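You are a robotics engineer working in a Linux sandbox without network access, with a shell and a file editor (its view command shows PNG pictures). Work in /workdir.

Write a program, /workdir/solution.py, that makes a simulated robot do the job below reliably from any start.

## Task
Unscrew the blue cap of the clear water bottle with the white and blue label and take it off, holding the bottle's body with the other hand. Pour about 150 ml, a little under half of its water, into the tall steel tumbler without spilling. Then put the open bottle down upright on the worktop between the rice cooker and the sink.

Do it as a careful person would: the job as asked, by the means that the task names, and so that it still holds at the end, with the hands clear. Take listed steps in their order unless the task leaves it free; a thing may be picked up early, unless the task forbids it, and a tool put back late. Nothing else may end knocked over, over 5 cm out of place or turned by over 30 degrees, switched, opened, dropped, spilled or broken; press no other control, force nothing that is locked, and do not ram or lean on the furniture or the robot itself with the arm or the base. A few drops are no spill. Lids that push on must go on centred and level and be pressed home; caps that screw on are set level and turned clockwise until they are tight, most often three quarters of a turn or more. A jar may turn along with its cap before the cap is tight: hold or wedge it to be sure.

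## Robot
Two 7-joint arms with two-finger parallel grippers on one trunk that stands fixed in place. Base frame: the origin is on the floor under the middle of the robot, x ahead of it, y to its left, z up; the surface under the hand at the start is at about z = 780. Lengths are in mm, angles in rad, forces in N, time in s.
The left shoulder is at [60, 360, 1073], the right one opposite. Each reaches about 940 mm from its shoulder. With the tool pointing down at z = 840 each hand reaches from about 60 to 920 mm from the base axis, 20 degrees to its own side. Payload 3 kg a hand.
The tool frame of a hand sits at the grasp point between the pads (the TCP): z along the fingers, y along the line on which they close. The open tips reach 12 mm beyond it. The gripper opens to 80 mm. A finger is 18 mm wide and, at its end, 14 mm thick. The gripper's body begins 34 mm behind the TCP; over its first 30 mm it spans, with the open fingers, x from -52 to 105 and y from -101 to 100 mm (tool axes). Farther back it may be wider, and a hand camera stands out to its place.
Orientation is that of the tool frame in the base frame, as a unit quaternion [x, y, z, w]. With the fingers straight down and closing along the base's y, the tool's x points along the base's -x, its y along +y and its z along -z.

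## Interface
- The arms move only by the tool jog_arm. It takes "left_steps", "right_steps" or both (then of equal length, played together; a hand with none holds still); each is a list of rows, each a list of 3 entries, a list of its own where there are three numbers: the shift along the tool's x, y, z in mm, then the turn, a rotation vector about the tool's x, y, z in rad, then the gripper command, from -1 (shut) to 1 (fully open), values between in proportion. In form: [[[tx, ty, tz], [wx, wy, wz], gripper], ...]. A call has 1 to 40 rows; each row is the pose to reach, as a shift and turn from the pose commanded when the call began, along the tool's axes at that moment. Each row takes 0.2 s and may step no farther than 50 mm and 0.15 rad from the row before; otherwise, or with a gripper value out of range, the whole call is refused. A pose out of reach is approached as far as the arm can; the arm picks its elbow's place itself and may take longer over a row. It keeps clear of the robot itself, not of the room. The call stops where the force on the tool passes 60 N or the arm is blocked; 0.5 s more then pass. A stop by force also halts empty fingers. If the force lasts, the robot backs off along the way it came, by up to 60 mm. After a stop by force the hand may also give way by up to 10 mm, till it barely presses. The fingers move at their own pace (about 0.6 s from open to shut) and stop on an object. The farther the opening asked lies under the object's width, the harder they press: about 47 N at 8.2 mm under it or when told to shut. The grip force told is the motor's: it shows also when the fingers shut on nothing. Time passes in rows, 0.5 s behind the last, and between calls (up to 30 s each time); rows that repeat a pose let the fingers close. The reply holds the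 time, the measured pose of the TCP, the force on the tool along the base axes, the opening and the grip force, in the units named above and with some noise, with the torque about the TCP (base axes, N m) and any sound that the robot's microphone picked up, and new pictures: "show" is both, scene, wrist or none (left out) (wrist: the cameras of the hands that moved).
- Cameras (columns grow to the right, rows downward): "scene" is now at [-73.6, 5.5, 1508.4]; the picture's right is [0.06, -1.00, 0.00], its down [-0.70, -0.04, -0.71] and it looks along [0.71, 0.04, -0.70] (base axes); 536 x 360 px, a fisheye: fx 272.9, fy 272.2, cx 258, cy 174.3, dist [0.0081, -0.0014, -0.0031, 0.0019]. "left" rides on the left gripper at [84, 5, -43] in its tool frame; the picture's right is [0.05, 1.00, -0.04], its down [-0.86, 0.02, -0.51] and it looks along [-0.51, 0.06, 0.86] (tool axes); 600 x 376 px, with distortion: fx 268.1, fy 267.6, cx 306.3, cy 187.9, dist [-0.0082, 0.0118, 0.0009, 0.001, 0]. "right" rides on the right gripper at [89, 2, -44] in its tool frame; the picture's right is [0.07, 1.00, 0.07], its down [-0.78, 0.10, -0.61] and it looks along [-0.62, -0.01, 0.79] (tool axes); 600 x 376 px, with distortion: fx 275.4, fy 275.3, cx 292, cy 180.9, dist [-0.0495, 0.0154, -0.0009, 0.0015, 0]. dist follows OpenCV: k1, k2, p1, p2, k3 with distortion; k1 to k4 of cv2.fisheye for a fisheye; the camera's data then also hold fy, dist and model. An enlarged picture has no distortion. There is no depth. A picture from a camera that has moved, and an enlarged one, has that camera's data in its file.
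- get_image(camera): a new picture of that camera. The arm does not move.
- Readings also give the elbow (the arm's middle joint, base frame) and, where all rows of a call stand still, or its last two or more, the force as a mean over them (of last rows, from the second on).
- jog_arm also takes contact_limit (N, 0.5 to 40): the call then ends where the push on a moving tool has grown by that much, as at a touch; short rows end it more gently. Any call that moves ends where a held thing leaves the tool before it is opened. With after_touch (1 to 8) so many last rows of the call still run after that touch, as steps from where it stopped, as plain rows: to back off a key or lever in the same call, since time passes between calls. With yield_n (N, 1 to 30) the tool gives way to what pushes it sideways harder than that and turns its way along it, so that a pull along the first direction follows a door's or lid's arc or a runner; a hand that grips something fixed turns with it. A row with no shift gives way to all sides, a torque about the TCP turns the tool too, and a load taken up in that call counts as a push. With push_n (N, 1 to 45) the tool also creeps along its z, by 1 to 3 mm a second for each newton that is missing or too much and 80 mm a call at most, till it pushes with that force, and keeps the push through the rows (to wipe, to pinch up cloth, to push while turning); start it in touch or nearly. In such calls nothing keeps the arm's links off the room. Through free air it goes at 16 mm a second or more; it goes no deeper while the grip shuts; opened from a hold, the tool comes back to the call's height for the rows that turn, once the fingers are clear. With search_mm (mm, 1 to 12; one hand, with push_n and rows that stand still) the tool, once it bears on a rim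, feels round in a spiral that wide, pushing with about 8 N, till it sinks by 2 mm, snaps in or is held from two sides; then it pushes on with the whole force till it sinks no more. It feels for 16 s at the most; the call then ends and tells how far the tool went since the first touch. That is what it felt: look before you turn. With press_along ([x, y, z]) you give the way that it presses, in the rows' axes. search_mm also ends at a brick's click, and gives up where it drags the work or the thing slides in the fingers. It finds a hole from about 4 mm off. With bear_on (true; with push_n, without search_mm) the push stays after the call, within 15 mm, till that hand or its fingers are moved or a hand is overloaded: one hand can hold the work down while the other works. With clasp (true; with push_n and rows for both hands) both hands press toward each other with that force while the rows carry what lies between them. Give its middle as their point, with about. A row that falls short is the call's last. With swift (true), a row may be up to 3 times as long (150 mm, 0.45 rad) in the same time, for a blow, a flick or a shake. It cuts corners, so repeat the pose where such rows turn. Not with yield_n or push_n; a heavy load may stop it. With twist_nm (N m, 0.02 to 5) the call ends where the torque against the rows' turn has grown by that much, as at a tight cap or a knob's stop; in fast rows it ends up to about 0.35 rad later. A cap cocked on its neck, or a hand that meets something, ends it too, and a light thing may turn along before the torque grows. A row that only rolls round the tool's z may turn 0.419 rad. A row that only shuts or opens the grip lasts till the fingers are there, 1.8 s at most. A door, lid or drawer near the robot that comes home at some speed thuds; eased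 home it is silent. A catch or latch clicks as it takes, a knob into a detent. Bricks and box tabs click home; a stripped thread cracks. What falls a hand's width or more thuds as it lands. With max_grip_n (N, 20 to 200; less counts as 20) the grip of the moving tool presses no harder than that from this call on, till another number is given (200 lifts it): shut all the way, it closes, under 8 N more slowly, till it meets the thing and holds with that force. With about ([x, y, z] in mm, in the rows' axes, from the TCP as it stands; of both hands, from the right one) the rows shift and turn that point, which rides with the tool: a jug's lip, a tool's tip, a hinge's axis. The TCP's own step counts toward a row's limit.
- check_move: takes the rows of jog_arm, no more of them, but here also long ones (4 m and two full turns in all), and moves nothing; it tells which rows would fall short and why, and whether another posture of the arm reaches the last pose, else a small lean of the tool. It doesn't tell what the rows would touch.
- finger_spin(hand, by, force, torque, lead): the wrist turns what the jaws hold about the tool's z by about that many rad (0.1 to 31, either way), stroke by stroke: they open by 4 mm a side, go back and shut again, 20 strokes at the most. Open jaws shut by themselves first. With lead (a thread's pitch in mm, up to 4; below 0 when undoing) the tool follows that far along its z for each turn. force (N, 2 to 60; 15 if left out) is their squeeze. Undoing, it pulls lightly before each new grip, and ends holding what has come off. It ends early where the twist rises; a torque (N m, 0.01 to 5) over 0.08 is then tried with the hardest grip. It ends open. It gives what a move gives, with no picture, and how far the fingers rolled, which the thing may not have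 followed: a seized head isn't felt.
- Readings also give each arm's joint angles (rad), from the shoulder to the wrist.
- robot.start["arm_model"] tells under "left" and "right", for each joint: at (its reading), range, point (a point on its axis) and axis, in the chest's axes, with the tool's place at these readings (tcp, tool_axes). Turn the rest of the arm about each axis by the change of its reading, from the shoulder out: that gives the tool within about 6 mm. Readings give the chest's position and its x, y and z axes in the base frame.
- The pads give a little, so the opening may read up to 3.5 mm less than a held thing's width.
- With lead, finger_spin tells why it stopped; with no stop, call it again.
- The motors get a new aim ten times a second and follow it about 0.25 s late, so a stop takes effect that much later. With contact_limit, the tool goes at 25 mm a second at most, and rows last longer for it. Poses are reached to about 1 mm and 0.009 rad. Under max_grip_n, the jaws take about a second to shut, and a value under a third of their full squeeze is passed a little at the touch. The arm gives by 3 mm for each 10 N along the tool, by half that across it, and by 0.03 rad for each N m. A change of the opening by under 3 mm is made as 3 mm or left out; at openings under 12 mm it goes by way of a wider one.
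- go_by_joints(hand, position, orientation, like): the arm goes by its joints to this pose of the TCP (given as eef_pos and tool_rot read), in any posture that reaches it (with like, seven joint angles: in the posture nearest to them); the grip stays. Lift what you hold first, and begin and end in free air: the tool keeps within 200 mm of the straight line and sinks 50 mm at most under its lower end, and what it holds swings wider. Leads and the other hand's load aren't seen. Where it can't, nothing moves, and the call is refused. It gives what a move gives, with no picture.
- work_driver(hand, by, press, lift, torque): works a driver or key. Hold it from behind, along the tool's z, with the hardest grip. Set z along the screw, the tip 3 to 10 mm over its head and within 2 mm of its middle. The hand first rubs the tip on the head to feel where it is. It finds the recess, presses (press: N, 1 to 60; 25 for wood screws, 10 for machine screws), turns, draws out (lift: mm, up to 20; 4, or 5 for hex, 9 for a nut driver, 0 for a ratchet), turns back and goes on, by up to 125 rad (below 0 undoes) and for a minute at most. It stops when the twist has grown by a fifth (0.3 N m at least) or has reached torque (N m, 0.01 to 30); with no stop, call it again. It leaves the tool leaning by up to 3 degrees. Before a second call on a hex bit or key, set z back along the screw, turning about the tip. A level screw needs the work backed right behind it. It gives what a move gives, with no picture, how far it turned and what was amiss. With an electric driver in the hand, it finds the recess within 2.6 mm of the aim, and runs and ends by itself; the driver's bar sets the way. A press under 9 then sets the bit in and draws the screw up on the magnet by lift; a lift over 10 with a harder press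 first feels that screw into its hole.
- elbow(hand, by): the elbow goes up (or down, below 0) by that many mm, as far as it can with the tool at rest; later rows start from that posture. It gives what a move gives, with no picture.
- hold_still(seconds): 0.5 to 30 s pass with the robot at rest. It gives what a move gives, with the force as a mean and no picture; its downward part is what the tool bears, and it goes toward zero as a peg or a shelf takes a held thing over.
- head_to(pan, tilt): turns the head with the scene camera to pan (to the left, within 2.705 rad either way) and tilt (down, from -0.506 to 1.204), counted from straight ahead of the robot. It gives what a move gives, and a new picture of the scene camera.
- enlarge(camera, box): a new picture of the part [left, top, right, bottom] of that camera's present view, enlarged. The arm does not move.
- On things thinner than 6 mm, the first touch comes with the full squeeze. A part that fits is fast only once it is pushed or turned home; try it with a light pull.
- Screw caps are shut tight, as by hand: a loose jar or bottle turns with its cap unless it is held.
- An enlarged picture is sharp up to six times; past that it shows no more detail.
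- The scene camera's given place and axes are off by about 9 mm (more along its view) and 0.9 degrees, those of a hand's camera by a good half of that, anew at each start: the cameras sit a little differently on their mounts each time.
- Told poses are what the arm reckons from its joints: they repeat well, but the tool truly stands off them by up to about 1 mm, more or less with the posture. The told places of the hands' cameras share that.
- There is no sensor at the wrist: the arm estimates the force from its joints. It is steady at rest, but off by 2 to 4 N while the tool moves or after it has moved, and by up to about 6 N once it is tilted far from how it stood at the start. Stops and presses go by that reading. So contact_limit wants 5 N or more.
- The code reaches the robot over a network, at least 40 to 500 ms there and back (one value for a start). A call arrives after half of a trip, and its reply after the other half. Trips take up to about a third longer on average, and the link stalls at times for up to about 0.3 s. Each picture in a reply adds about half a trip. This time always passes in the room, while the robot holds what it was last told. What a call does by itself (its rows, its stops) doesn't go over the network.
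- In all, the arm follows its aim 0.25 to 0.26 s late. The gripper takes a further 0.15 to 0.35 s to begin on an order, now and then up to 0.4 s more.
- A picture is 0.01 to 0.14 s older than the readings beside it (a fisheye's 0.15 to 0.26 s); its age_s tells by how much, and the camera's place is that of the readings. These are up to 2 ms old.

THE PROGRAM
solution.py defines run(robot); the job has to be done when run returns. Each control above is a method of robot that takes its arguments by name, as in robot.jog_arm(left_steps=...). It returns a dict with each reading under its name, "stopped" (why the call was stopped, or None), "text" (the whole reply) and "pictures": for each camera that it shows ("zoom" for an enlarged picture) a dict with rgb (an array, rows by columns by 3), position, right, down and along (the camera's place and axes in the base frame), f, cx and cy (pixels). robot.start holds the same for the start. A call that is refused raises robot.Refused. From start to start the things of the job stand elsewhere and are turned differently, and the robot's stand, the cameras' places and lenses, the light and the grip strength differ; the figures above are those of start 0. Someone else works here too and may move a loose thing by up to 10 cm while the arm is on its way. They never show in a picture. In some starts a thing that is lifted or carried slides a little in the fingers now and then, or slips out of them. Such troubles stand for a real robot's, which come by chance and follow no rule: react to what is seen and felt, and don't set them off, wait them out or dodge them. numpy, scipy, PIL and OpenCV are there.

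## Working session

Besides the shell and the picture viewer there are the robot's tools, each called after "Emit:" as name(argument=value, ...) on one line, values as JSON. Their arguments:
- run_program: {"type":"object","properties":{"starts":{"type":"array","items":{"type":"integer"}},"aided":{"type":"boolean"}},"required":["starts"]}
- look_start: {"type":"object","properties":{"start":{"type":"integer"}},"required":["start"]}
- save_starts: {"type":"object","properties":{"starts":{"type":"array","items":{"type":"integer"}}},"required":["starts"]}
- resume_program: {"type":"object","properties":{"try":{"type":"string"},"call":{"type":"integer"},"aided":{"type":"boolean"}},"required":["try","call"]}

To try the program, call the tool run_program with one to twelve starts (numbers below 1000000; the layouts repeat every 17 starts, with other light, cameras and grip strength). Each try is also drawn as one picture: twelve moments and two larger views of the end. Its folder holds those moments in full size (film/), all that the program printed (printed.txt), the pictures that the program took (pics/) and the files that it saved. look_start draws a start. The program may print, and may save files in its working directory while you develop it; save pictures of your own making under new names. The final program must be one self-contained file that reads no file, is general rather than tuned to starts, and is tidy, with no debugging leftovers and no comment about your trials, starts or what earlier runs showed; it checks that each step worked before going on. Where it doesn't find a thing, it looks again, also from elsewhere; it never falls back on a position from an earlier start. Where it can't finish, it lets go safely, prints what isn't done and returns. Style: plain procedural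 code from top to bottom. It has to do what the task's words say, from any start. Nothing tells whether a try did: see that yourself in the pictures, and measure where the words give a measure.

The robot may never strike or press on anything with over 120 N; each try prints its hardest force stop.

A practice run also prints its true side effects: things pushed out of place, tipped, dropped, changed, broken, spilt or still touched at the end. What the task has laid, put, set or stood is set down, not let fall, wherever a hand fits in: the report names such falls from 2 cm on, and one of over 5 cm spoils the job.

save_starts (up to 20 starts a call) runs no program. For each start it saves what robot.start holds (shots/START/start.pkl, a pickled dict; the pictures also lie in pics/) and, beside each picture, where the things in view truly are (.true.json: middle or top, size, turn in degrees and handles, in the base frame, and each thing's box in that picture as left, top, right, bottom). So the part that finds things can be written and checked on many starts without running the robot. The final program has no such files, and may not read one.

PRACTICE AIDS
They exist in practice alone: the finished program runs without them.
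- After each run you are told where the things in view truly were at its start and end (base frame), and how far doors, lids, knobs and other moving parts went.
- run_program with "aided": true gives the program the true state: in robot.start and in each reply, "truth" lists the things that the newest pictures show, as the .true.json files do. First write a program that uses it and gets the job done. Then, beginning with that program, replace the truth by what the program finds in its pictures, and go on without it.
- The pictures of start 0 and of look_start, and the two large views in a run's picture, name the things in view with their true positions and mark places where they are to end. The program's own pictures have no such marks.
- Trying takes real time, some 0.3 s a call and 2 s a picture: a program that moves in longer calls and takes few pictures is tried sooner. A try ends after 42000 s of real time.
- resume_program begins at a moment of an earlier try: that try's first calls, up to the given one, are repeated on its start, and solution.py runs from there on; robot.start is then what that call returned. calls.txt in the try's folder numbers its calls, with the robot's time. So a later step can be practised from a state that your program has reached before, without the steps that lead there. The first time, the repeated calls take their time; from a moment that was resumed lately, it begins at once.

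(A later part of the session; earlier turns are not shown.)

```bash
cd /workdir && wc -l src/*.py && cat src/f_job.py
```

```text
  124 src/a_head.py
  171 src/b_vision.py
   81 src/c_water.py
  180 src/d_arms.py
  114 src/e_look.py
  487 src/f_job.py
 1157 total


# ---------------------------------------------------------------- the steps

def begin(robot):
    spread = np.diag(np.r_[5, 5, 10, [0.012] * 3, ([3.5, 3.5, 6] + [0.006] * 3) * 2, [1000, 1000, 0.5] * 2] ** 2)
    spread[np.ix_([20, 23], [20, 23])] += 12 ** 2
    mean = np.r_[np.zeros(18), 600, 0, WORKTOP_GUESS + CAP_TOP, 600, 0, WORKTOP_GUESS + RIM]
    return SimpleNamespace(robot=robot, now=dict(robot.start), beliefs=[(0, mean, spread)],
                           arms={hand: arm_of(robot.start, hand) for hand in OUTWARD},
                           grip=dict.fromkeys(OUTWARD, 1), held=dict.fromkeys(OUTWARD),
                           log=[],  # DEV
                           holder="left", helper="right", between=None, mark="cap", cap_place=np.zeros(3),
                           full=None, level=None, extra_tilt=0.0, standing=False)


def survey(job):
    """Finds the bottle, the tumbler, the worktop's edge, the sink and the rice cooker, and shares out the work."""
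    see(job, "cap")
    rim = see(job, "tumbler")
    for hand in OUTWARD:
        look(job, hand, "cap")
        look(job, hand, "tumbler")
    job.edge = search(job, "worktop's edge", lambda camera: front_edge(picture(job, camera), foot_of_bottle(job)))
    sink = search(job, "sink", lambda camera: sink_middle(picture(job, camera), job.edge))
    cooker = search(job, "rice cooker", lambda camera: cooker_middle(picture(job, camera), job.edge, sink))
    job.between = (sink - np.sign(sink) * SINK_HALF, cooker + np.sign(sink) * COOKER_HALF)
    print("   between", [(job.edge[0] + job.edge[1][:, 1] * y).round() for y in job.between])  # DEV
    job.holder, job.helper = sorted(OUTWARD, key=lambda hand: apart(rim, job.arms[hand].points[0]))


def worktop_height(job):
    return top_of(job, "tumbler")[2] - RIM


def on_worktop(job, depth, part):
    """The point that far behind the front edge, that part of the way from the sink to the rice cooker."""
    sink, cooker = job.between
    return at_height(job.edge[0] + job.edge[1] @ [depth, sink + part * (cooker - sink), 0], worktop_height(job))


def front_places(*more):
    """Options (depth, part, more) for places near the front edge, where the sink leaves just a strip."""
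    options = grid(FRONT_STRIP + np.array([0, 45, 90]), np.arange(-0.21, 0.75, 0.06), *more)
    return options[(options[:, 0] == FRONT_STRIP) | (options[:, 1] > 0)]


def size_up(job):
    """Views the bottle from above and from two sides, which also shows how the camera sits."""
    cap = top_of(job, "cap")
    hand = job.helper if apart(cap, job.arms[job.helper].points[0]) < DOWN_REACH + 60 else job.holder
    shoulder = job.arms[hand].points[0]
    heading = bearing(cap - shoulder)
    above = at_height(shoulder + level_dir(heading) * min(apart(cap, shoulder) - 20, DOWN_REACH - 20), cap[2] + 110)
    glide(job, hand, [(above, downward(heading - OUTWARD[hand] * 0.5))])
    for angle in (-1.4, 1.9):
        look(job, hand, "cap")
        look(job, hand, "tumbler")
        roll(job, hand, OUTWARD[hand] * angle)
    look(job, hand, "cap")
    look(job, hand, "tumbler")


def approach(foot, heading):
    """The holder's poses on its way to the bottle: high up, for a last look, before the body and round it."""
    axes = sideways(heading)
    return [(foot + height * UP - back * axes[:, 2], axes)
            for back, height in ((150, 350), (85, 200), (75, GRIP_HEIGHT), (GRIP_AHEAD, GRIP_HEIGHT))]


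def swing_in(job):
    """Brings the holder's tool level above the worktop, with the elbow inward, which leaves the joints room."""
    hand, arm, foot = job.holder, job.arms[job.holder], foot_of_bottle(job)
    ahead = bearing(foot - arm.points[0])
    options = grid(np.arange(0.3, 1.3, 0.15), [0.2, 0.5, 0.8])
    routes = [approach(foot, ahead + OUTWARD[hand] * outward)[::-1] for outward, _ in options]
    seeds = np.array([[inward - OUTWARD[hand] * ahead, *ELBOW_INWARD] for _, inward in options])
    grasps = follow(arm, seeds, np.array([r[0][0] for r in routes]), np.array([r[0][1] for r in routes]), 25)[0]
    ease, postures = rehearse(job, hand, routes, grasps)
    best = np.argmax(ease - np.abs(options - [0.75, 0.5]) @ [0.15, 0.1])
    print("   swing_in", options[best], ease[best].round(2), ease.max().round(2), grasps[best].round(2))  # DEV
    job.log.append(("swing", ease[best], options[best]))  # DEV
    if ease[best] <= 0:
        raise Failed("the bottle is out of reach")
    place, axes = routes[best][-1]
    act(job, "go_by_joints", hand=hand, position=place.tolist(),
        orientation=Rotation.from_matrix(axes).as_quat().tolist(), like=postures[best].tolist())


def take_bottle(job):
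    """Grips the bottle's body from the side, starting over whenever it is not where it was last seen."""
    hand = job.holder
    watch(job, top_of(job, "cap"))
    if pose(job, hand)[1][2, 0] < 0.7:
        swing_in(job)
    for _ in range(5):
        see(job, job.mark, OUTWARD)
        look(job, job.helper, "tumbler")
        look(job, hand, "tumbler")
        foot, heading = foot_of_bottle(job), bearing(pose(job, hand)[1][:, 2])
        turns = grid(np.arange(-0.6, 0.61, 0.15))
        heading += choose(job, hand, "grip the bottle", turns, lambda by: approach(foot, heading + by),
                          0.15 * np.abs(turns[:, 0]))[0]
        high, near, before, round_it = approach(foot, heading)
        reach(job, hand, [high, near])
        if look(job, hand, job.mark) is not None and apart(foot_of_bottle(job), foot) < 20:
            foot = foot_of_bottle(job)
            high, near, before, round_it = approach(foot, heading)
            reach(job, hand, [before])
            look(job, job.helper, job.mark)
            if apart(foot_of_bottle(job), foot) < 5:
                reach(job, hand, [round_it], step=15)
                if close_on_bottle(job, foot):
                    return
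                reach(job, hand, [before], step=25)
        reach(job, hand, [high])
    raise Failed("the bottle could not be gripped")


def close_on_bottle(job, foot):
    """Shuts the holder if the bottle is between its fingers, and notes the water's level. Tells if it holds."""
    hand = job.holder
    before = water_line(picture(job, hand), foot)
    if before is None or apart(before[0], foot) > 12:
        return False
    width = set_grip(job, hand, -1, max_grip_n=BOTTLE_GRIP_N)
    seen = water_line(picture(job, hand), foot)
    if seen is None or abs(width - 2 * BODY_R) > 7:
        ease_open(job, hand, 80)
        return False
    point, _, level = seen
    place, axes = pose(job, hand)
    job.held[hand], job.standing = width, False
    job.level = level or point[2] - foot[2]
    job.full = job.full or content(job.level)
    job.foot, job.seat = (foot - place) @ axes * [1, 0, 1], UPRIGHT
    job.squint = (at_height(point, place[2]) - place) @ axes - job.foot * [0, 0, 1]
    print("   held", job.foot.round(1), "squint", job.squint.round(1), "level %.1f ml %.0f" % (job.level, job.full))  # DEV
    return True


def gauge(job):
    """Lets the water settle, then measures its level and the bottle's seat in the fingers. Tells if it could."""
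    for _ in range(3):
        act(job, "hold_still", seconds=1)
        place, axes = pose(job, job.holder)
        seen = water_line(picture(job, job.holder), place + axes @ (job.foot + job.squint))
        if seen is not None and (seen[1] or job.level > ORANGE_LINE):
            point, height, level = seen
            job.level = level or job.level
            point = (point - place) @ axes - job.squint
            job.seat = turn([0, 0, point[1] / max(point[0], 35)])
            job.foot = point - (height or job.level) * job.seat[:, 0]
            print("   gauge", job.foot.round(1), "seat", np.degrees(rotvec(job.seat)).round(1), "level %.1f poured %.0f" % (job.level, poured(job)))  # DEV
            return True
    return False


def well_held(job):
    return abs(job.foot[0] + GRIP_HEIGHT) < 20 and abs(job.foot[2] - GRIP_AHEAD) < 6


def poured(job):
    return job.full - content(job.level) if job.full else 0


def enough(job):
    return poured(job) > POUR_ML - POUR_SLACK


def carrying(job, foot, heading, lean=UPRIGHT):
    """The holder's pose that brings the bottle's foot there."""
    axes = lean @ sideways(heading) @ job.seat.T
    return foot - axes @ job.foot, axes


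def held_at(job):
    """Where the holder has the bottle's foot, and its own heading."""
    place, axes = pose(job, job.holder)
    return place + axes @ job.foot, bearing(axes[:, 2])


def set_down(job, foot, heading, lean=UPRIGHT):
    """Lowers the bottle till it rests there, all the way by touch if its seat is unknown. Tells if it is well held."""
    known = gauge(job)
    good = known and well_held(job)
    lean = lean if good else UPRIGHT
    foot = at_height(foot, worktop_height(job) + BOTTLE[0, 1] * np.linalg.norm(rotvec(lean)))
    down = carrying(job, foot, heading, lean)
    if known:
        reach(job, job.holder, [shifted(down, LOW_LIFT * UP), shifted(down, 18 * UP)], step=20, swing=0.06)
    touch_down(job, job.holder, down)
    expect_bottle(job, foot + CAP_TOP * lean @ UP, 4)
    return good


def let_go(job):
    """Leaves the bottle standing and backs away. Tells if it is then seen there."""
    hand = job.holder
    foot, heading = held_at(job)
    ease_open(job, hand, 80)
    reach(job, hand, [shifted(pose(job, hand), -75 * level_dir(heading))], step=15)
    near = approach(at_height(foot, worktop_height(job)), heading)[1]
    reach(job, hand, [near, shifted(near, 60 * UP - 50 * level_dir(heading))])
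    return apart(see(job, job.mark, [hand]), foot) < 40


def rest(job, foot, heading, lean=UPRIGHT):
    """Rests the held bottle there. If it has slid in the fingers, lets go of it, to take it anew."""
    if not set_down(job, foot, heading, lean):
        watch(job, top_of(job, "cap"))
        let_go(job)
        raise Failed("the bottle slid in the fingers")


def lift(job):
    """If the bottle rests on the worktop, raises it a little and makes sure that it has come along."""
    for _ in range(3):
        if held_at(job)[0][2] > worktop_height(job) + LOW_LIFT / 3:
            return
        reach(job, job.holder, [shifted(pose(job, job.holder), LOW_LIFT * UP)], step=12)
        if not (gauge(job) and well_held(job)):
            rest(job, *held_at(job))
    raise Failed("the bottle could not be lifted")


def carry(job, purpose, options, stance, costs):
    """Carries the bottle level and upright to above the best of these stances (foot, heading, lean), and gives it."""
    lift(job)
    start, first_heading = held_at(job)
    height = max(start[2], worktop_height(job) + LOW_LIFT)

    def route(*way):
        foot, heading, lean = stance(*way)
        return [carrying(job, at_height(start, height), first_heading), carrying(job, at_height(foot, height), heading),
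                carrying(job, foot, heading, lean)]

    rim = top_of(job, "tumbler")
    paths = np.array([np.linspace(start, stance(*way)[0], 20) for way in options])[:, -1 if height > rim[2] else 2:]
    free = (apart(paths, rim).min(1) > BODY_R + RIM_R + 15) & (apart(paths[:, -1], job.cap_place) > 90)
    crowding = np.maximum(150 - apart(paths, rim).min(1), 0) / 150
    way = choose(job, job.holder, purpose, options, route, costs + crowding, free)
    reach(job, job.holder, route(*way)[:2], step=22, swing=0.07)
    return stance(*way)


def carry_home(job):
    """Carries the bottle to above a free place between the sink and the rice cooker."""
    def stance(depth, part, outward):
        foot = on_worktop(job, depth, part)
        return foot, bearing(foot - job.arms[job.holder].points[0]) + OUTWARD[job.holder] * outward, UPRIGHT

    options = grid([80, 115, 150, 190, 230], np.arange(0.2, 0.81, 0.1), [0.3, 0.6, 0.9, 1.2])
    return carry(job, "stand the bottle down", options, stance, np.abs(options - [160, 0.5, 0.7]) @ [0.001, 0.8, 0.1])


def present(job):
    """If need be, brings the bottle within the helper's reach, even leaning it that way. Gives its lean."""
    hand, shoulder = job.holder, job.arms[job.helper].points[0]
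    start = held_at(job)[0]
    if apart(shoulder, start) < DOWN_REACH + 10:
        expect_bottle(job, start + CAP_TOP * UP, 3)
        return UPRIGHT

    def stance(depth, part, outward, veer):
        foot = on_worktop(job, depth, part)
        angle = max(apart(shoulder, foot) - DOWN_REACH, 0) / 400 / np.cos(veer)
        return (foot, bearing(foot - job.arms[hand].points[0]) + OUTWARD[hand] * outward,
                tipped(bearing(shoulder - foot) + OUTWARD[hand] * veer, angle))

    options = front_places(np.arange(0.3, 1, 0.15), [0, 0.35, 0.7])
    feet, headings, leans = (np.array(column) for column in zip(*[stance(*way) for way in options]))
    routes = {hand: [[carrying(job, *each)] for each in zip(feet, headings, leans)],
              job.helper: [[(foot + CAP_TOP * lean @ UP, lean @ downward(bearing(foot - shoulder)))]
                           for foot, lean in zip(feet, leans)]}
    gaps = arm_gap(job, {each: rehearse(job, each, routes[each])[1] for each in OUTWARD})
    costs = (apart(feet, start) / 1500 + 0.1 * np.abs(options[:, 2] - 0.75)
             + 7 * np.linalg.norm(rotvec(leans), axis=1) + np.maximum(35 - gaps, 0) / 40)
    foot, heading, lean = carry(job, "bring the bottle nearer", options, stance, costs)
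    rest(job, foot, heading, lean)
    return lean


def unscrew(job, lean):
    """Twists the cap off with the helper and lifts it clear of the neck."""
    hand = job.helper
    top, axis = top_of(job, "cap"), lean @ UP
    heading = bearing(top - job.arms[hand].points[0])
    for _ in range(3):
        reach(job, hand, [(top + 75 * axis, lean @ downward(heading - OUTWARD[hand] * 0.9))])
        first = look(job, hand, "cap", lean)
        roll(job, hand, -OUTWARD[hand] * 1.8)
        if look(job, hand, "cap", lean) is None and first is None:
            continue
        top, axes = top_of(job, "cap"), lean @ downward(heading + OUTWARD[hand] * 0.9)
        job.grip[hand] = 0.3
        reach(job, hand, [(top + 25 * axis, axes), (top + 8 * axis, axes), (top - axis, axes)], step=18)
        for _ in range(2):
            reply = act(job, "finger_spin", hand=hand, by=-12, force=25, torque=2.0, lead=-3)
            if "come off" in reply["text"]:
                break
        else:
            continue
        job.grip[hand] = -1
        reach(job, hand, [shifted(pose(job, hand), 20 * axis), shifted(pose(job, hand), 75 * axis)], step=15, max_grip_n=25)
        width = job.now[f"{hand}_grip_width"]
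        if width > 25 or look(job, hand, "cap", lean) is None:
            job.mark, job.held[hand] = "ring", width if width > 25 else None
            unwind(job, hand)
            return
        set_grip(job, hand, 1)
        unwind(job, hand)
    raise Failed("the cap did not come off")


def unwind(job, hand):
    """Turns the hand's last joint back to its zero."""
    _, tool, _, pivots = forward(job.arms[hand], posture(job, hand)[None])
    roll(job, hand, -posture(job, hand)[6] * np.sign(pivots[0, 6] @ tool[0, :, 2]))


def lay_cap(job):
    """Sets the cap down on the worktop's front part, on the helper's side of the bottle."""
    hand, shoulder = job.helper, job.arms[job.helper].points[0]
    if not job.held[hand]:
        return

    def route(depth, part, lean, outward):
        point = on_worktop(job, depth, part) + (CAP_H - 1 + 16 * lean) * UP
        heading = bearing(point - shoulder)
        axes = tipped(heading, -lean) @ downward(heading + OUTWARD[hand] * outward)
        return [(point - way * axes[:, 2], axes) for way in (180, 45, 16, 0)]

    options = front_places([0, 0.1, 0.2, 0.3], [-0.6, 0])
    points = np.array([on_worktop(job, *option[:2]) for option in options])
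    aside = OUTWARD[hand] * (points - pose(job, job.holder)[0]) @ job.edge[1][:, 1]
    costs = 0.0005 * aside + np.abs(options) @ [-0.001, 0, 1.5, 0.1]
    high, above, near, down = route(*choose(job, hand, "set the cap down", options, route, costs, aside > 170, 0.3))
    reach(job, hand, [high, above, near])
    if job.held[hand]:
        touch_down(job, hand, down)
        job.cap_place = down[0]
        release_cap(job, hand)
    reach(job, hand, [above, high])
    job.grip[hand] = 1


def blue_at_fingers(job, hand):
    blue = shades(picture(job, hand))["blue"] > 0.2
    rows, columns = blue.shape
    return blue[rows // 2:, columns // 4:-columns // 4]


def release_cap(job, hand):
    """Opens the fingers and rises a little. If the cap clings to a pad, rocks it off against the worktop."""
    place, axes = pose(job, hand)
    set_grip(job, hand, 0.3)
    for _ in range(6):
        before = blue_at_fingers(job, hand)
        reach(job, hand, [(place + 15 * UP, axes)], step=8)
        print("   cling", before.sum(), (before & blue_at_fingers(job, hand)).sum() / before.sum())  # DEV
        if (before & blue_at_fingers(job, hand)).sum() <= 0.82 * before.sum():
            return
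        glide(job, hand, [(place, axes @ turn([0, angle, 0])) for angle in (0, 0.25, -0.25, 0)], step=8, swing=0.1)
    raise Failed("the cap clings to a finger")


def tilted(job, heading, toward, tilt):
    """The holder's pose for that tilt of the bottle: the steeper, the nearer its lip is to the rim."""
    short, back, height = (np.interp(np.degrees(tilt), LIP_PATH[:, 0], LIP_PATH[:, k]) for k in (1, 2, 3))
    lean = tipped(toward, tilt)
    lip = top_of(job, "tumbler") - short * level_dir(toward) - back * level_dir(heading) + height * UP
    return carrying(job, lip - lean @ (MOUTH * UP + NECK_R * level_dir(toward)), heading, lean)


def tip_out(job, poses):
    """Tips out what is missing, less so at first, and learns from the new level how much steeper to go."""
    before = content(job.level)
    caution = 0 if job.extra_tilt else 6 * max(abs(job.foot[2] - GRIP_AHEAD) - 1, 0.3)
    tilts = pouring_tilts(before, POUR_ML - poured(job) - caution)
    print("   tilts", np.degrees(tilts).round(1).tolist(), "caution", caution, "extra", job.extra_tilt)  # DEV
    if DRY: job.full += 150; tilts = np.radians([52, 52])  # DEV
    try:
        reach(job, job.holder, poses(np.linspace(np.radians(50), tilts[0] - 0.04, 6)[1:]))
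        reach(job, job.holder, poses(tilts + job.extra_tilt))
    finally:
        reach(job, job.holder, poses(np.radians([50, 25, 10, 3, 0])), swing=0.1)
    if not gauge(job):
        raise Failed("the water in the bottle cannot be seen")
    extras = np.linspace(-0.06, 0.06, 60)
    job.extra_tilt += min(extras, key=lambda extra: abs(before - outflow(before, tilts - extra) - content(job.level)))


def pour(job):
    """Pours till the level in the bottle shows that enough is in the tumbler, or the grip has become poor."""
    hand = job.holder
    watch(job, top_of(job, "tumbler"))
    look(job, job.helper, "tumbler")
    lift(job)
    for _ in range(6):
        rim = top_of(job, "tumbler")
        ahead = bearing(rim - job.arms[hand].points[0])
        foot, first_heading = held_at(job)
        raised = carrying(job, at_height(foot, rim[2] + 20), first_heading)

        def poses(outward, inward, tilts):
            heading = ahead + OUTWARD[hand] * outward
            return [tilted(job, heading, heading - OUTWARD[hand] * inward, tilt) for tilt in tilts]

        options = grid(np.arange(0, 1.3, 0.15), [0.25, 0.5, 0.75, 1, 1.25])
        way = choose(job, hand, "pour", options, lambda *way: [raised] + poses(*way, np.radians(LIP_PATH[:, 0])),
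                     np.abs(options - [0.7, 1.25]) @ [0.1, 0.5])
        reach(job, hand, [raised] + poses(*way, [0]), step=30, swing=0.1)
        if not (gauge(job) and well_held(job)) or enough(job):
            return
        if apart(see(job, "tumbler", OUTWARD), rim) > 10:
            continue
        reach(job, hand, poses(*way, np.radians([25, 50])), swing=0.1)
        way_back = poses(*way, np.radians([25, 0]))
        look(job, job.helper, "tumbler")
        if apart(top_of(job, "tumbler"), rim) > 10:
            reach(job, hand, way_back, swing=0.1)
            continue
        tip_out(job, lambda tilts: poses(*way, tilts))
        if enough(job):
            return


def stand_bottle(job):
    """Stands the bottle on the worktop between the sink and the rice cooker."""
    if job.held[job.holder]:
        look(job, job.helper, "tumbler")
        set_down(job, *carry_home(job))
        job.standing = let_go(job)


def work(job):
    """Does what is left of the job, in its order."""
    if job.between is None:
        survey(job)
        size_up(job)
    if not job.held[job.holder] and not (job.standing and enough(job)):
        take_bottle(job)
    if job.mark == "cap":
        unscrew(job, present(job))
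    try:
        lay_cap(job)
    except NoWay:
        with suppress(NoWay):
            rest(job, *carry_home(job))
            lay_cap(job)
    if not enough(job):
        pour(job)
    stand_bottle(job)
    lay_cap(job)


def back_off(job):
    """Opens the empty hands that are at the bottle and draws them back."""
    for hand in OUTWARD:
        place, axes = pose(job, hand)
        if not job.held[hand] and (job.grip[hand] < 1 or apart(place, top_of(job, "cap")) < 50):
            set_grip(job, hand, 1)
            glide(job, hand, [(place - 75 * axes[:, 2], axes)], step=15)


def undone(job):
    steps = {"the cap is not off": job.mark == "ring",
             "the cap is not set down": not job.held[job.helper],
             f"about {poured(job):.0f} ml are poured, not {POUR_ML:.0f}": abs(poured(job) - POUR_ML) < 2 * POUR_SLACK,
             "the bottle does not stand between the rice cooker and the sink": job.standing}
    return [step for step, done in steps.items() if not done]


def run(robot):
    job = begin(robot)
    for _ in range(5):
        try:
            work(job)
        except (Failed, robot.Refused) as trouble:
            print(f"Letting go: {trouble}.")
            for step in (back_off, lay_cap, stand_bottle, lay_cap):
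                with suppress(Failed, robot.Refused):
                    step(job)
        if job.standing and enough(job) and not job.held[job.helper]:
            break
    print("Not done: " + "; ".join(undone(job)) + "." if undone(job) else f"Done: poured about {poured(job):.0f} ml.")
```

```bash
cd /workdir && cat src/a_head.py src/d_arms.py
```

```text
"""Unscrew the water bottle, pour about 150 ml into the steel tumbler and stand the bottle down.

One hand (the holder) grips the bottle's body from the side. The other (the helper) takes the cap
off, sets it down and then watches the tumbler. Lengths are in mm, volumes in ml.
"""
from contextlib import suppress
from types import SimpleNamespace

import cv2
import numpy as np
from scipy.ndimage import gaussian_filter1d, map_coordinates
from scipy.optimize import brentq, least_squares, minimize
from scipy.spatial.transform import Rotation

# The bottle, with heights counted from its foot: (height, outer radius), and what sits on it.
BOTTLE = np.array([(0, 25), (5, 29.5), (12, 31), (138, 31), (148, 29.5), (157, 25.5), (167, 21.3),
                   (176, 17.2), (183, 13.5), (208, 13.5)])
MOUTH, NECK_R, BODY_R, WALL = 208.0, 13.5, 31.0, 1.0
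CAP_TOP, CAP_H = 212.0, 16.0
ORANGE_LINE, WATER_R = 120.0, 29.6
RIM, RIM_R = 190.0, 49.0

# Outlines as circles (radius, height above the thing's top).
OUTLINES = {"cap": [(15.6, 0), (16.2, -1), (16.2, -16), (16, -19), (16, -21)],
            "ring": [(15.5, -19.5), (15.5, -22.4)],
            "tumbler": [(47.4, 0)]}

# The stream, in ml/s: FLOW_GAIN * (the surface's height above the lip + FLOW_HEAD) ** FLOW_POWER.
FLOW_GAIN, FLOW_HEAD, FLOW_POWER = 0.00275, 4.2, 3.45

# The lip's way to the tumbler: (tilt in degrees, short of its middle, drawn back along the tool, above its rim).
LIP_PATH = np.array([(0, 190, 105, 228), (25, 125, 50, 190), (50, 62, 0, 112), (62, 34, 0, 64),
                     (70, 21, 0, 35), (75, 16, 0, 23), (88, 16, 0, 14)])

# Balls that cover a hand: (x, y, z in tool axes, radius).
HAND_BALLS = np.array([(0, -75, -68, 42), (0, 0, -68, 42), (0, 75, -68, 42), (88, 0, -48, 28),
                       (0, 0, -140, 50), (0, 0, -230, 50)])
# And a forearm: (from the wrist along it, along the wrist's hinge, radius).
FOREARM_BALLS = np.array([(0, -25, 58), (0, 75, 55), (80, 70, 50), (170, 30, 60), (250, 0, 60), (330, 0, 62)])
ELBOW_R = 100.0
ELBOW_INWARD = (0.9, -0.4, 1.5, -1.9, 1.0, -0.4)
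STRAIGHT_ELBOW = 0.45
DOWN_REACH = 765.0
FRONT_STRIP, FREE_DEPTH, BACK_ROW_HEIGHT = 60.0, 370.0, 130.0
SINK_HALF, COOKER_HALF = 260.0, 70.0
BOTTLE_GRIP_N = 40

POUR_ML, POUR_SLACK = 150.0, 15.0
WORKTOP_GUESS = 780.0
GRIP_HEIGHT, GRIP_AHEAD, LOW_LIFT = 80.0, 2.5, 30.0
ROW_S = 0.2
UP = np.array([0.0, 0.0, 1.0])
UPRIGHT = np.eye(3)
OUTWARD = {"left": 1, "right": -1}

# What the filter estimates: how each camera sits off its told place, and the tops of the two things.
SLOT = {"scene": slice(0, 6), "left": slice(6, 12), "right": slice(12, 18),
        "cap": slice(18, 21), "ring": slice(18, 21), "tumbler": slice(21, 24)}


class Failed(Exception):
    """A step could not be done."""


class NoWay(Failed):
    """No rehearsed route was good enough, so nothing moved."""


# ---------------------------------------------------------------- geometry

def level_dir(angle):
    return np.array([np.cos(angle), np.sin(angle), 0.0])


def bearing(vector):
    return np.arctan2(vector[1], vector[0])


def turn(rotvec):
    return Rotation.from_rotvec(rotvec).as_matrix()


def rotvec(matrix):
    return Rotation.from_matrix(matrix).as_rotvec()


def skew(v):
    return np.array([[0, -v[2], v[1]], [v[2], 0, -v[0]], [-v[1], v[0], 0]])


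def at_height(point, z):
    return np.array([point[0], point[1], z])


def apart(a, b):
    """Distance as seen from above."""
    return np.linalg.norm((a - b)[..., :2], axis=-1)


def grid(*axes):
    return np.stack(np.meshgrid(*axes, indexing="ij"), -1).reshape(-1, len(axes)).astype(float)


def circle(radius, height, count):
    return np.array([radius * level_dir(a) + height * UP for a in np.arange(count) * 2 * np.pi / count])


def sideways(heading):
    """Tool axes with the fingers level along the heading and the camera on top."""
    z = level_dir(heading)
    return np.stack([UP, np.cross(z, UP), z], 1)


def downward(heading):
    """Tool axes with the fingers down and the camera looking toward the heading."""
    x = -level_dir(heading)
    return np.stack([x, np.cross(-UP, x), -UP], 1)


def tipped(heading, angle):
    """The turn that tips what is upright toward the heading."""
    return turn(np.cross(UP, level_dir(heading)) * angle)




# ---------------------------------------------------------------- rehearsing moves

def arm_of(start, hand):
    model = start["arm_model"][hand]
    chest, axes = np.array(start["chest position"]), np.array(start["chest axes"])
    pivots = np.array(model["axis"]) @ axes
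    low, high = np.array(model["range"]).T
    low[3] = STRAIGHT_ELBOW
    return SimpleNamespace(at=np.array(model["at"]), low=low, high=high,
                           points=chest + np.array(model["point"]) @ axes,
                           pivots=pivots / np.linalg.norm(pivots, axis=1, keepdims=True),
                           tcp=chest + np.array(model["tcp"]) @ axes,
                           axes=turn(rotvec((np.array(model["tool_axes"]) @ axes).T)))


def forward(arm, postures):
    """For each posture: the TCP, the tool's axes, and each joint's place and axis."""
    spin, shift, points, pivots = np.tile(UPRIGHT, (len(postures), 1, 1)), 0, [], []
    for point, pivot, angles in zip(arm.points, arm.pivots, (postures - arm.at).T):
        points.append(spin @ point + shift)
        pivots.append(spin @ pivot)
        spin = spin @ turn(angles[:, None] * pivot)
        shift = points[-1] - spin @ point
    return spin @ arm.tcp + shift, spin @ arm.axes, np.stack(points, 1), np.stack(pivots, 1)


def follow(arm, postures, places, axes, rounds):
    """The postures that the least joint motion leads to, and the room left in their tightest joint."""
    for _ in range(rounds):
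        tcp, tool, points, pivots = forward(arm, postures)
        miss = np.hstack([(places - tcp) / 300, rotvec(axes @ tool.swapaxes(1, 2))])
        rates = np.concatenate([np.cross(pivots, tcp[:, None] - points) / 300, pivots], 2)
        change = (rates @ np.linalg.solve(rates.swapaxes(1, 2) @ rates + 2e-3 * np.eye(6), miss[..., None]))[..., 0]
        change *= 0.4 / np.maximum(np.abs(change).max(1, keepdims=True), 0.4)
        postures = np.clip(postures + change, arm.low, arm.high)
    room = np.minimum(postures - arm.low, arm.high - postures).min(1)
    return postures, room - 10 * np.linalg.norm(miss, axis=1)


def balls(arm, postures):
    """Centres and radii of balls that cover the hand and the forearm."""
    tcp, tool, points, pivots = forward(arm, postures)
    wrist, elbow = points[:, 5], points[:, 3]
    upward = pivots[:, 4] * np.sign(((elbow - wrist) * pivots[:, 4]).sum(1, keepdims=True))
    hand = tcp[:, None] + HAND_BALLS[:, :3] @ tool.swapaxes(1, 2)
    forearm = wrist[:, None] + FOREARM_BALLS[:, :2] @ np.stack([upward, pivots[:, 5]], 1)
    return np.hstack([hand, forearm, elbow[:, None]]), np.r_[HAND_BALLS[:, 3], FOREARM_BALLS[:, 2], ELBOW_R]


def arm_gap(job, postures):
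    """How far the two arms stay from each other in these postures, given by hand."""
    (left, radii), (right, _) = (balls(job.arms[hand], postures[hand]) for hand in OUTWARD)
    return (np.linalg.norm(left[:, :, None] - right[:, None], axis=-1) - radii - radii[:, None]).min((1, 2))


def clearance(job, hand, postures):
    """How far the arm stays from the worktop, the tumbler, what lines the wall and the other arm."""
    centres, radii = balls(job.arms[hand], postures)
    rim = top_of(job, "tumbler")
    height = centres[..., 2] - rim[2] + RIM
    depth = (centres - job.edge[0]) @ job.edge[1][:, 0]
    gaps = [np.hypot(np.minimum(depth + 15, 0), np.maximum(height, 0)),
            np.hypot(np.maximum(apart(centres, rim) - RIM_R, 0), np.maximum(height - RIM, 0)),
            np.maximum(FREE_DEPTH - depth, height - BACK_ROW_HEIGHT) / 4 + radii * 0.75 + 18]
    current = {each: posture(job, each)[None] for each in OUTWARD}
    margin = np.minimum(arm_gap(job, current) - 15, 20)
    return np.minimum((np.min(gaps, axis=0) - radii).min(1), arm_gap(job, {**current, hand: postures}) - margin)


def rehearse(job, hand, routes, postures=None):
    """For each route (poses in a row): how easily the arm follows it (above 0 if it can), and its last posture."""
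    arm = job.arms[hand]
    if postures is None:
        postures = np.tile(posture(job, hand), (len(routes), 1))
    ease = np.full(len(routes), 0.5)
    for stop in zip(*routes):
        places, axes = forward(arm, postures)[:2]
        shift = np.array([p for p, _ in stop]) - places
        swing = rotvec(np.array([a for _, a in stop]) @ axes.swapaxes(1, 2))
        count = 1 + int(max(np.linalg.norm(shift, axis=1).max() / 60, np.linalg.norm(swing, axis=1).max() / 0.25))
        for part in np.arange(1, count + 1) / count:
            postures, room = follow(arm, postures, places + part * shift, turn(part * swing) @ axes, 3)
            ease = np.min([ease, room, clearance(job, hand, postures) / 50], axis=0)
    return ease, postures


def choose(job, hand, purpose, options, route_of, costs, allowed=True, least=0.0):
    """The option whose route the arm follows best, costs counted."""
    ease = np.where(allowed, rehearse(job, hand, [route_of(*option) for option in options])[0], -1)
    best = np.argmax(ease - costs - 10 * (ease <= least))
    print("   choose", purpose, options[best].round(2), "ease %.2f best %.2f" % (ease[best], ease.max()))  # DEV
    job.log.append((purpose, ease[best], options[best]))  # DEV
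    if ease[best] <= least:
        raise NoWay(f"the {hand} arm has no way to {purpose}")
    return options[best]


# ---------------------------------------------------------------- moving

def act(job, control, **args):
    reply = getattr(job.robot, control)(**args)
    job.now.update(reply)
    for hand, width in job.held.items():
        if width and job.now[f"{hand}_grip_width"] < width - 10:
            job.held[hand] = None
            if hand == job.holder:
                raise Failed("the bottle slipped out of the fingers")
    return reply


def pose(job, hand):
    return np.array(job.now[f"{hand}_eef_pos"]), Rotation.from_quat(job.now[f"{hand}_tool_rot"]).as_matrix()


def posture(job, hand):
    return np.array(job.now[f"{hand}_joint angles"])


def shifted(tool_pose, by):
    return tool_pose[0] + by, tool_pose[1]


def glide(job, hand, route, step=40, swing=0.13, **limits):
    """Moves straight from pose to pose, a row at least for each. Gives why it stopped early, or None."""
    (place, axes), poses = pose(job, hand), []
    for next_place, next_axes in route:
        shift, spin = next_place - place, rotvec(next_axes @ axes.T)
        count = 1 + int(max(np.linalg.norm(shift) / step, np.linalg.norm(spin) / swing))
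        poses += [(place + part * shift, turn(part * spin) @ axes) for part in np.arange(1, count + 1) / count]
        place, axes = next_place, next_axes
    for first in range(0, len(poses), 40):
        place, axes = pose(job, hand)
        rows = [[((p - place) @ axes).tolist(), rotvec(axes.T @ a).tolist(), job.grip[hand]]
                for p, a in poses[first:first + 40]]
        stopped = act(job, "jog_arm", **{f"{hand}_steps": rows}, **limits)["stopped"]
        if stopped:
            return stopped
    return None


def reach(job, hand, route, **pace):
    """Glides, and makes sure that the hand got there."""
    stopped = glide(job, hand, route, **pace)
    place, axes = pose(job, hand)
    if stopped or np.linalg.norm(place - route[-1][0]) > 6 or np.linalg.norm(rotvec(axes.T @ route[-1][1])) > 0.05:
        raise Failed(f"the {hand} hand did not get where it should ({stopped or 'out of reach'})")


def roll(job, hand, angle):
    """Turns the hand about its own axis."""
    count = 1 + int(abs(angle) / 0.35)
    rows = [[[0, 0, 0], [0, 0, angle * k / count], job.grip[hand]] for k in range(1, count + 1)]
    act(job, "jog_arm", **{f"{hand}_steps": rows})


def set_grip(job, hand, command, **limits):
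    job.grip[hand], job.held[hand] = command, None
    return act(job, "jog_arm", **{f"{hand}_steps": [[[0, 0, 0], [0, 0, 0], command]] * 2}, **limits)[f"{hand}_grip_width"]


def ease_open(job, hand, opening):
    """Opens the fingers little by little, so that what they held settles between them."""
    widths = np.linspace(job.now[f"{hand}_grip_width"], opening, 6)[1:]
    job.grip[hand], job.held[hand] = opening / 40 - 1, None
    act(job, "jog_arm", **{f"{hand}_steps": [[[0, 0, 0], [0, 0, 0], width / 40 - 1] for width in np.repeat(widths, 3)]})


def touch_down(job, hand, down):
    """Lowers what the hand holds till the worktop bears it: at that pose, or twice at the same height."""
    expected = down[0][2]
    for limit in (6, 11, 11, 11):
        if not glide(job, hand, [shifted(down, -15 * UP)], step=2.5, contact_limit=limit):
            break
        height = pose(job, hand)[0][2]
        if height < down[0][2] or abs(height - expected) < 3:
            return
        expected = height
    raise Failed("the worktop was not felt where it was seen")
```

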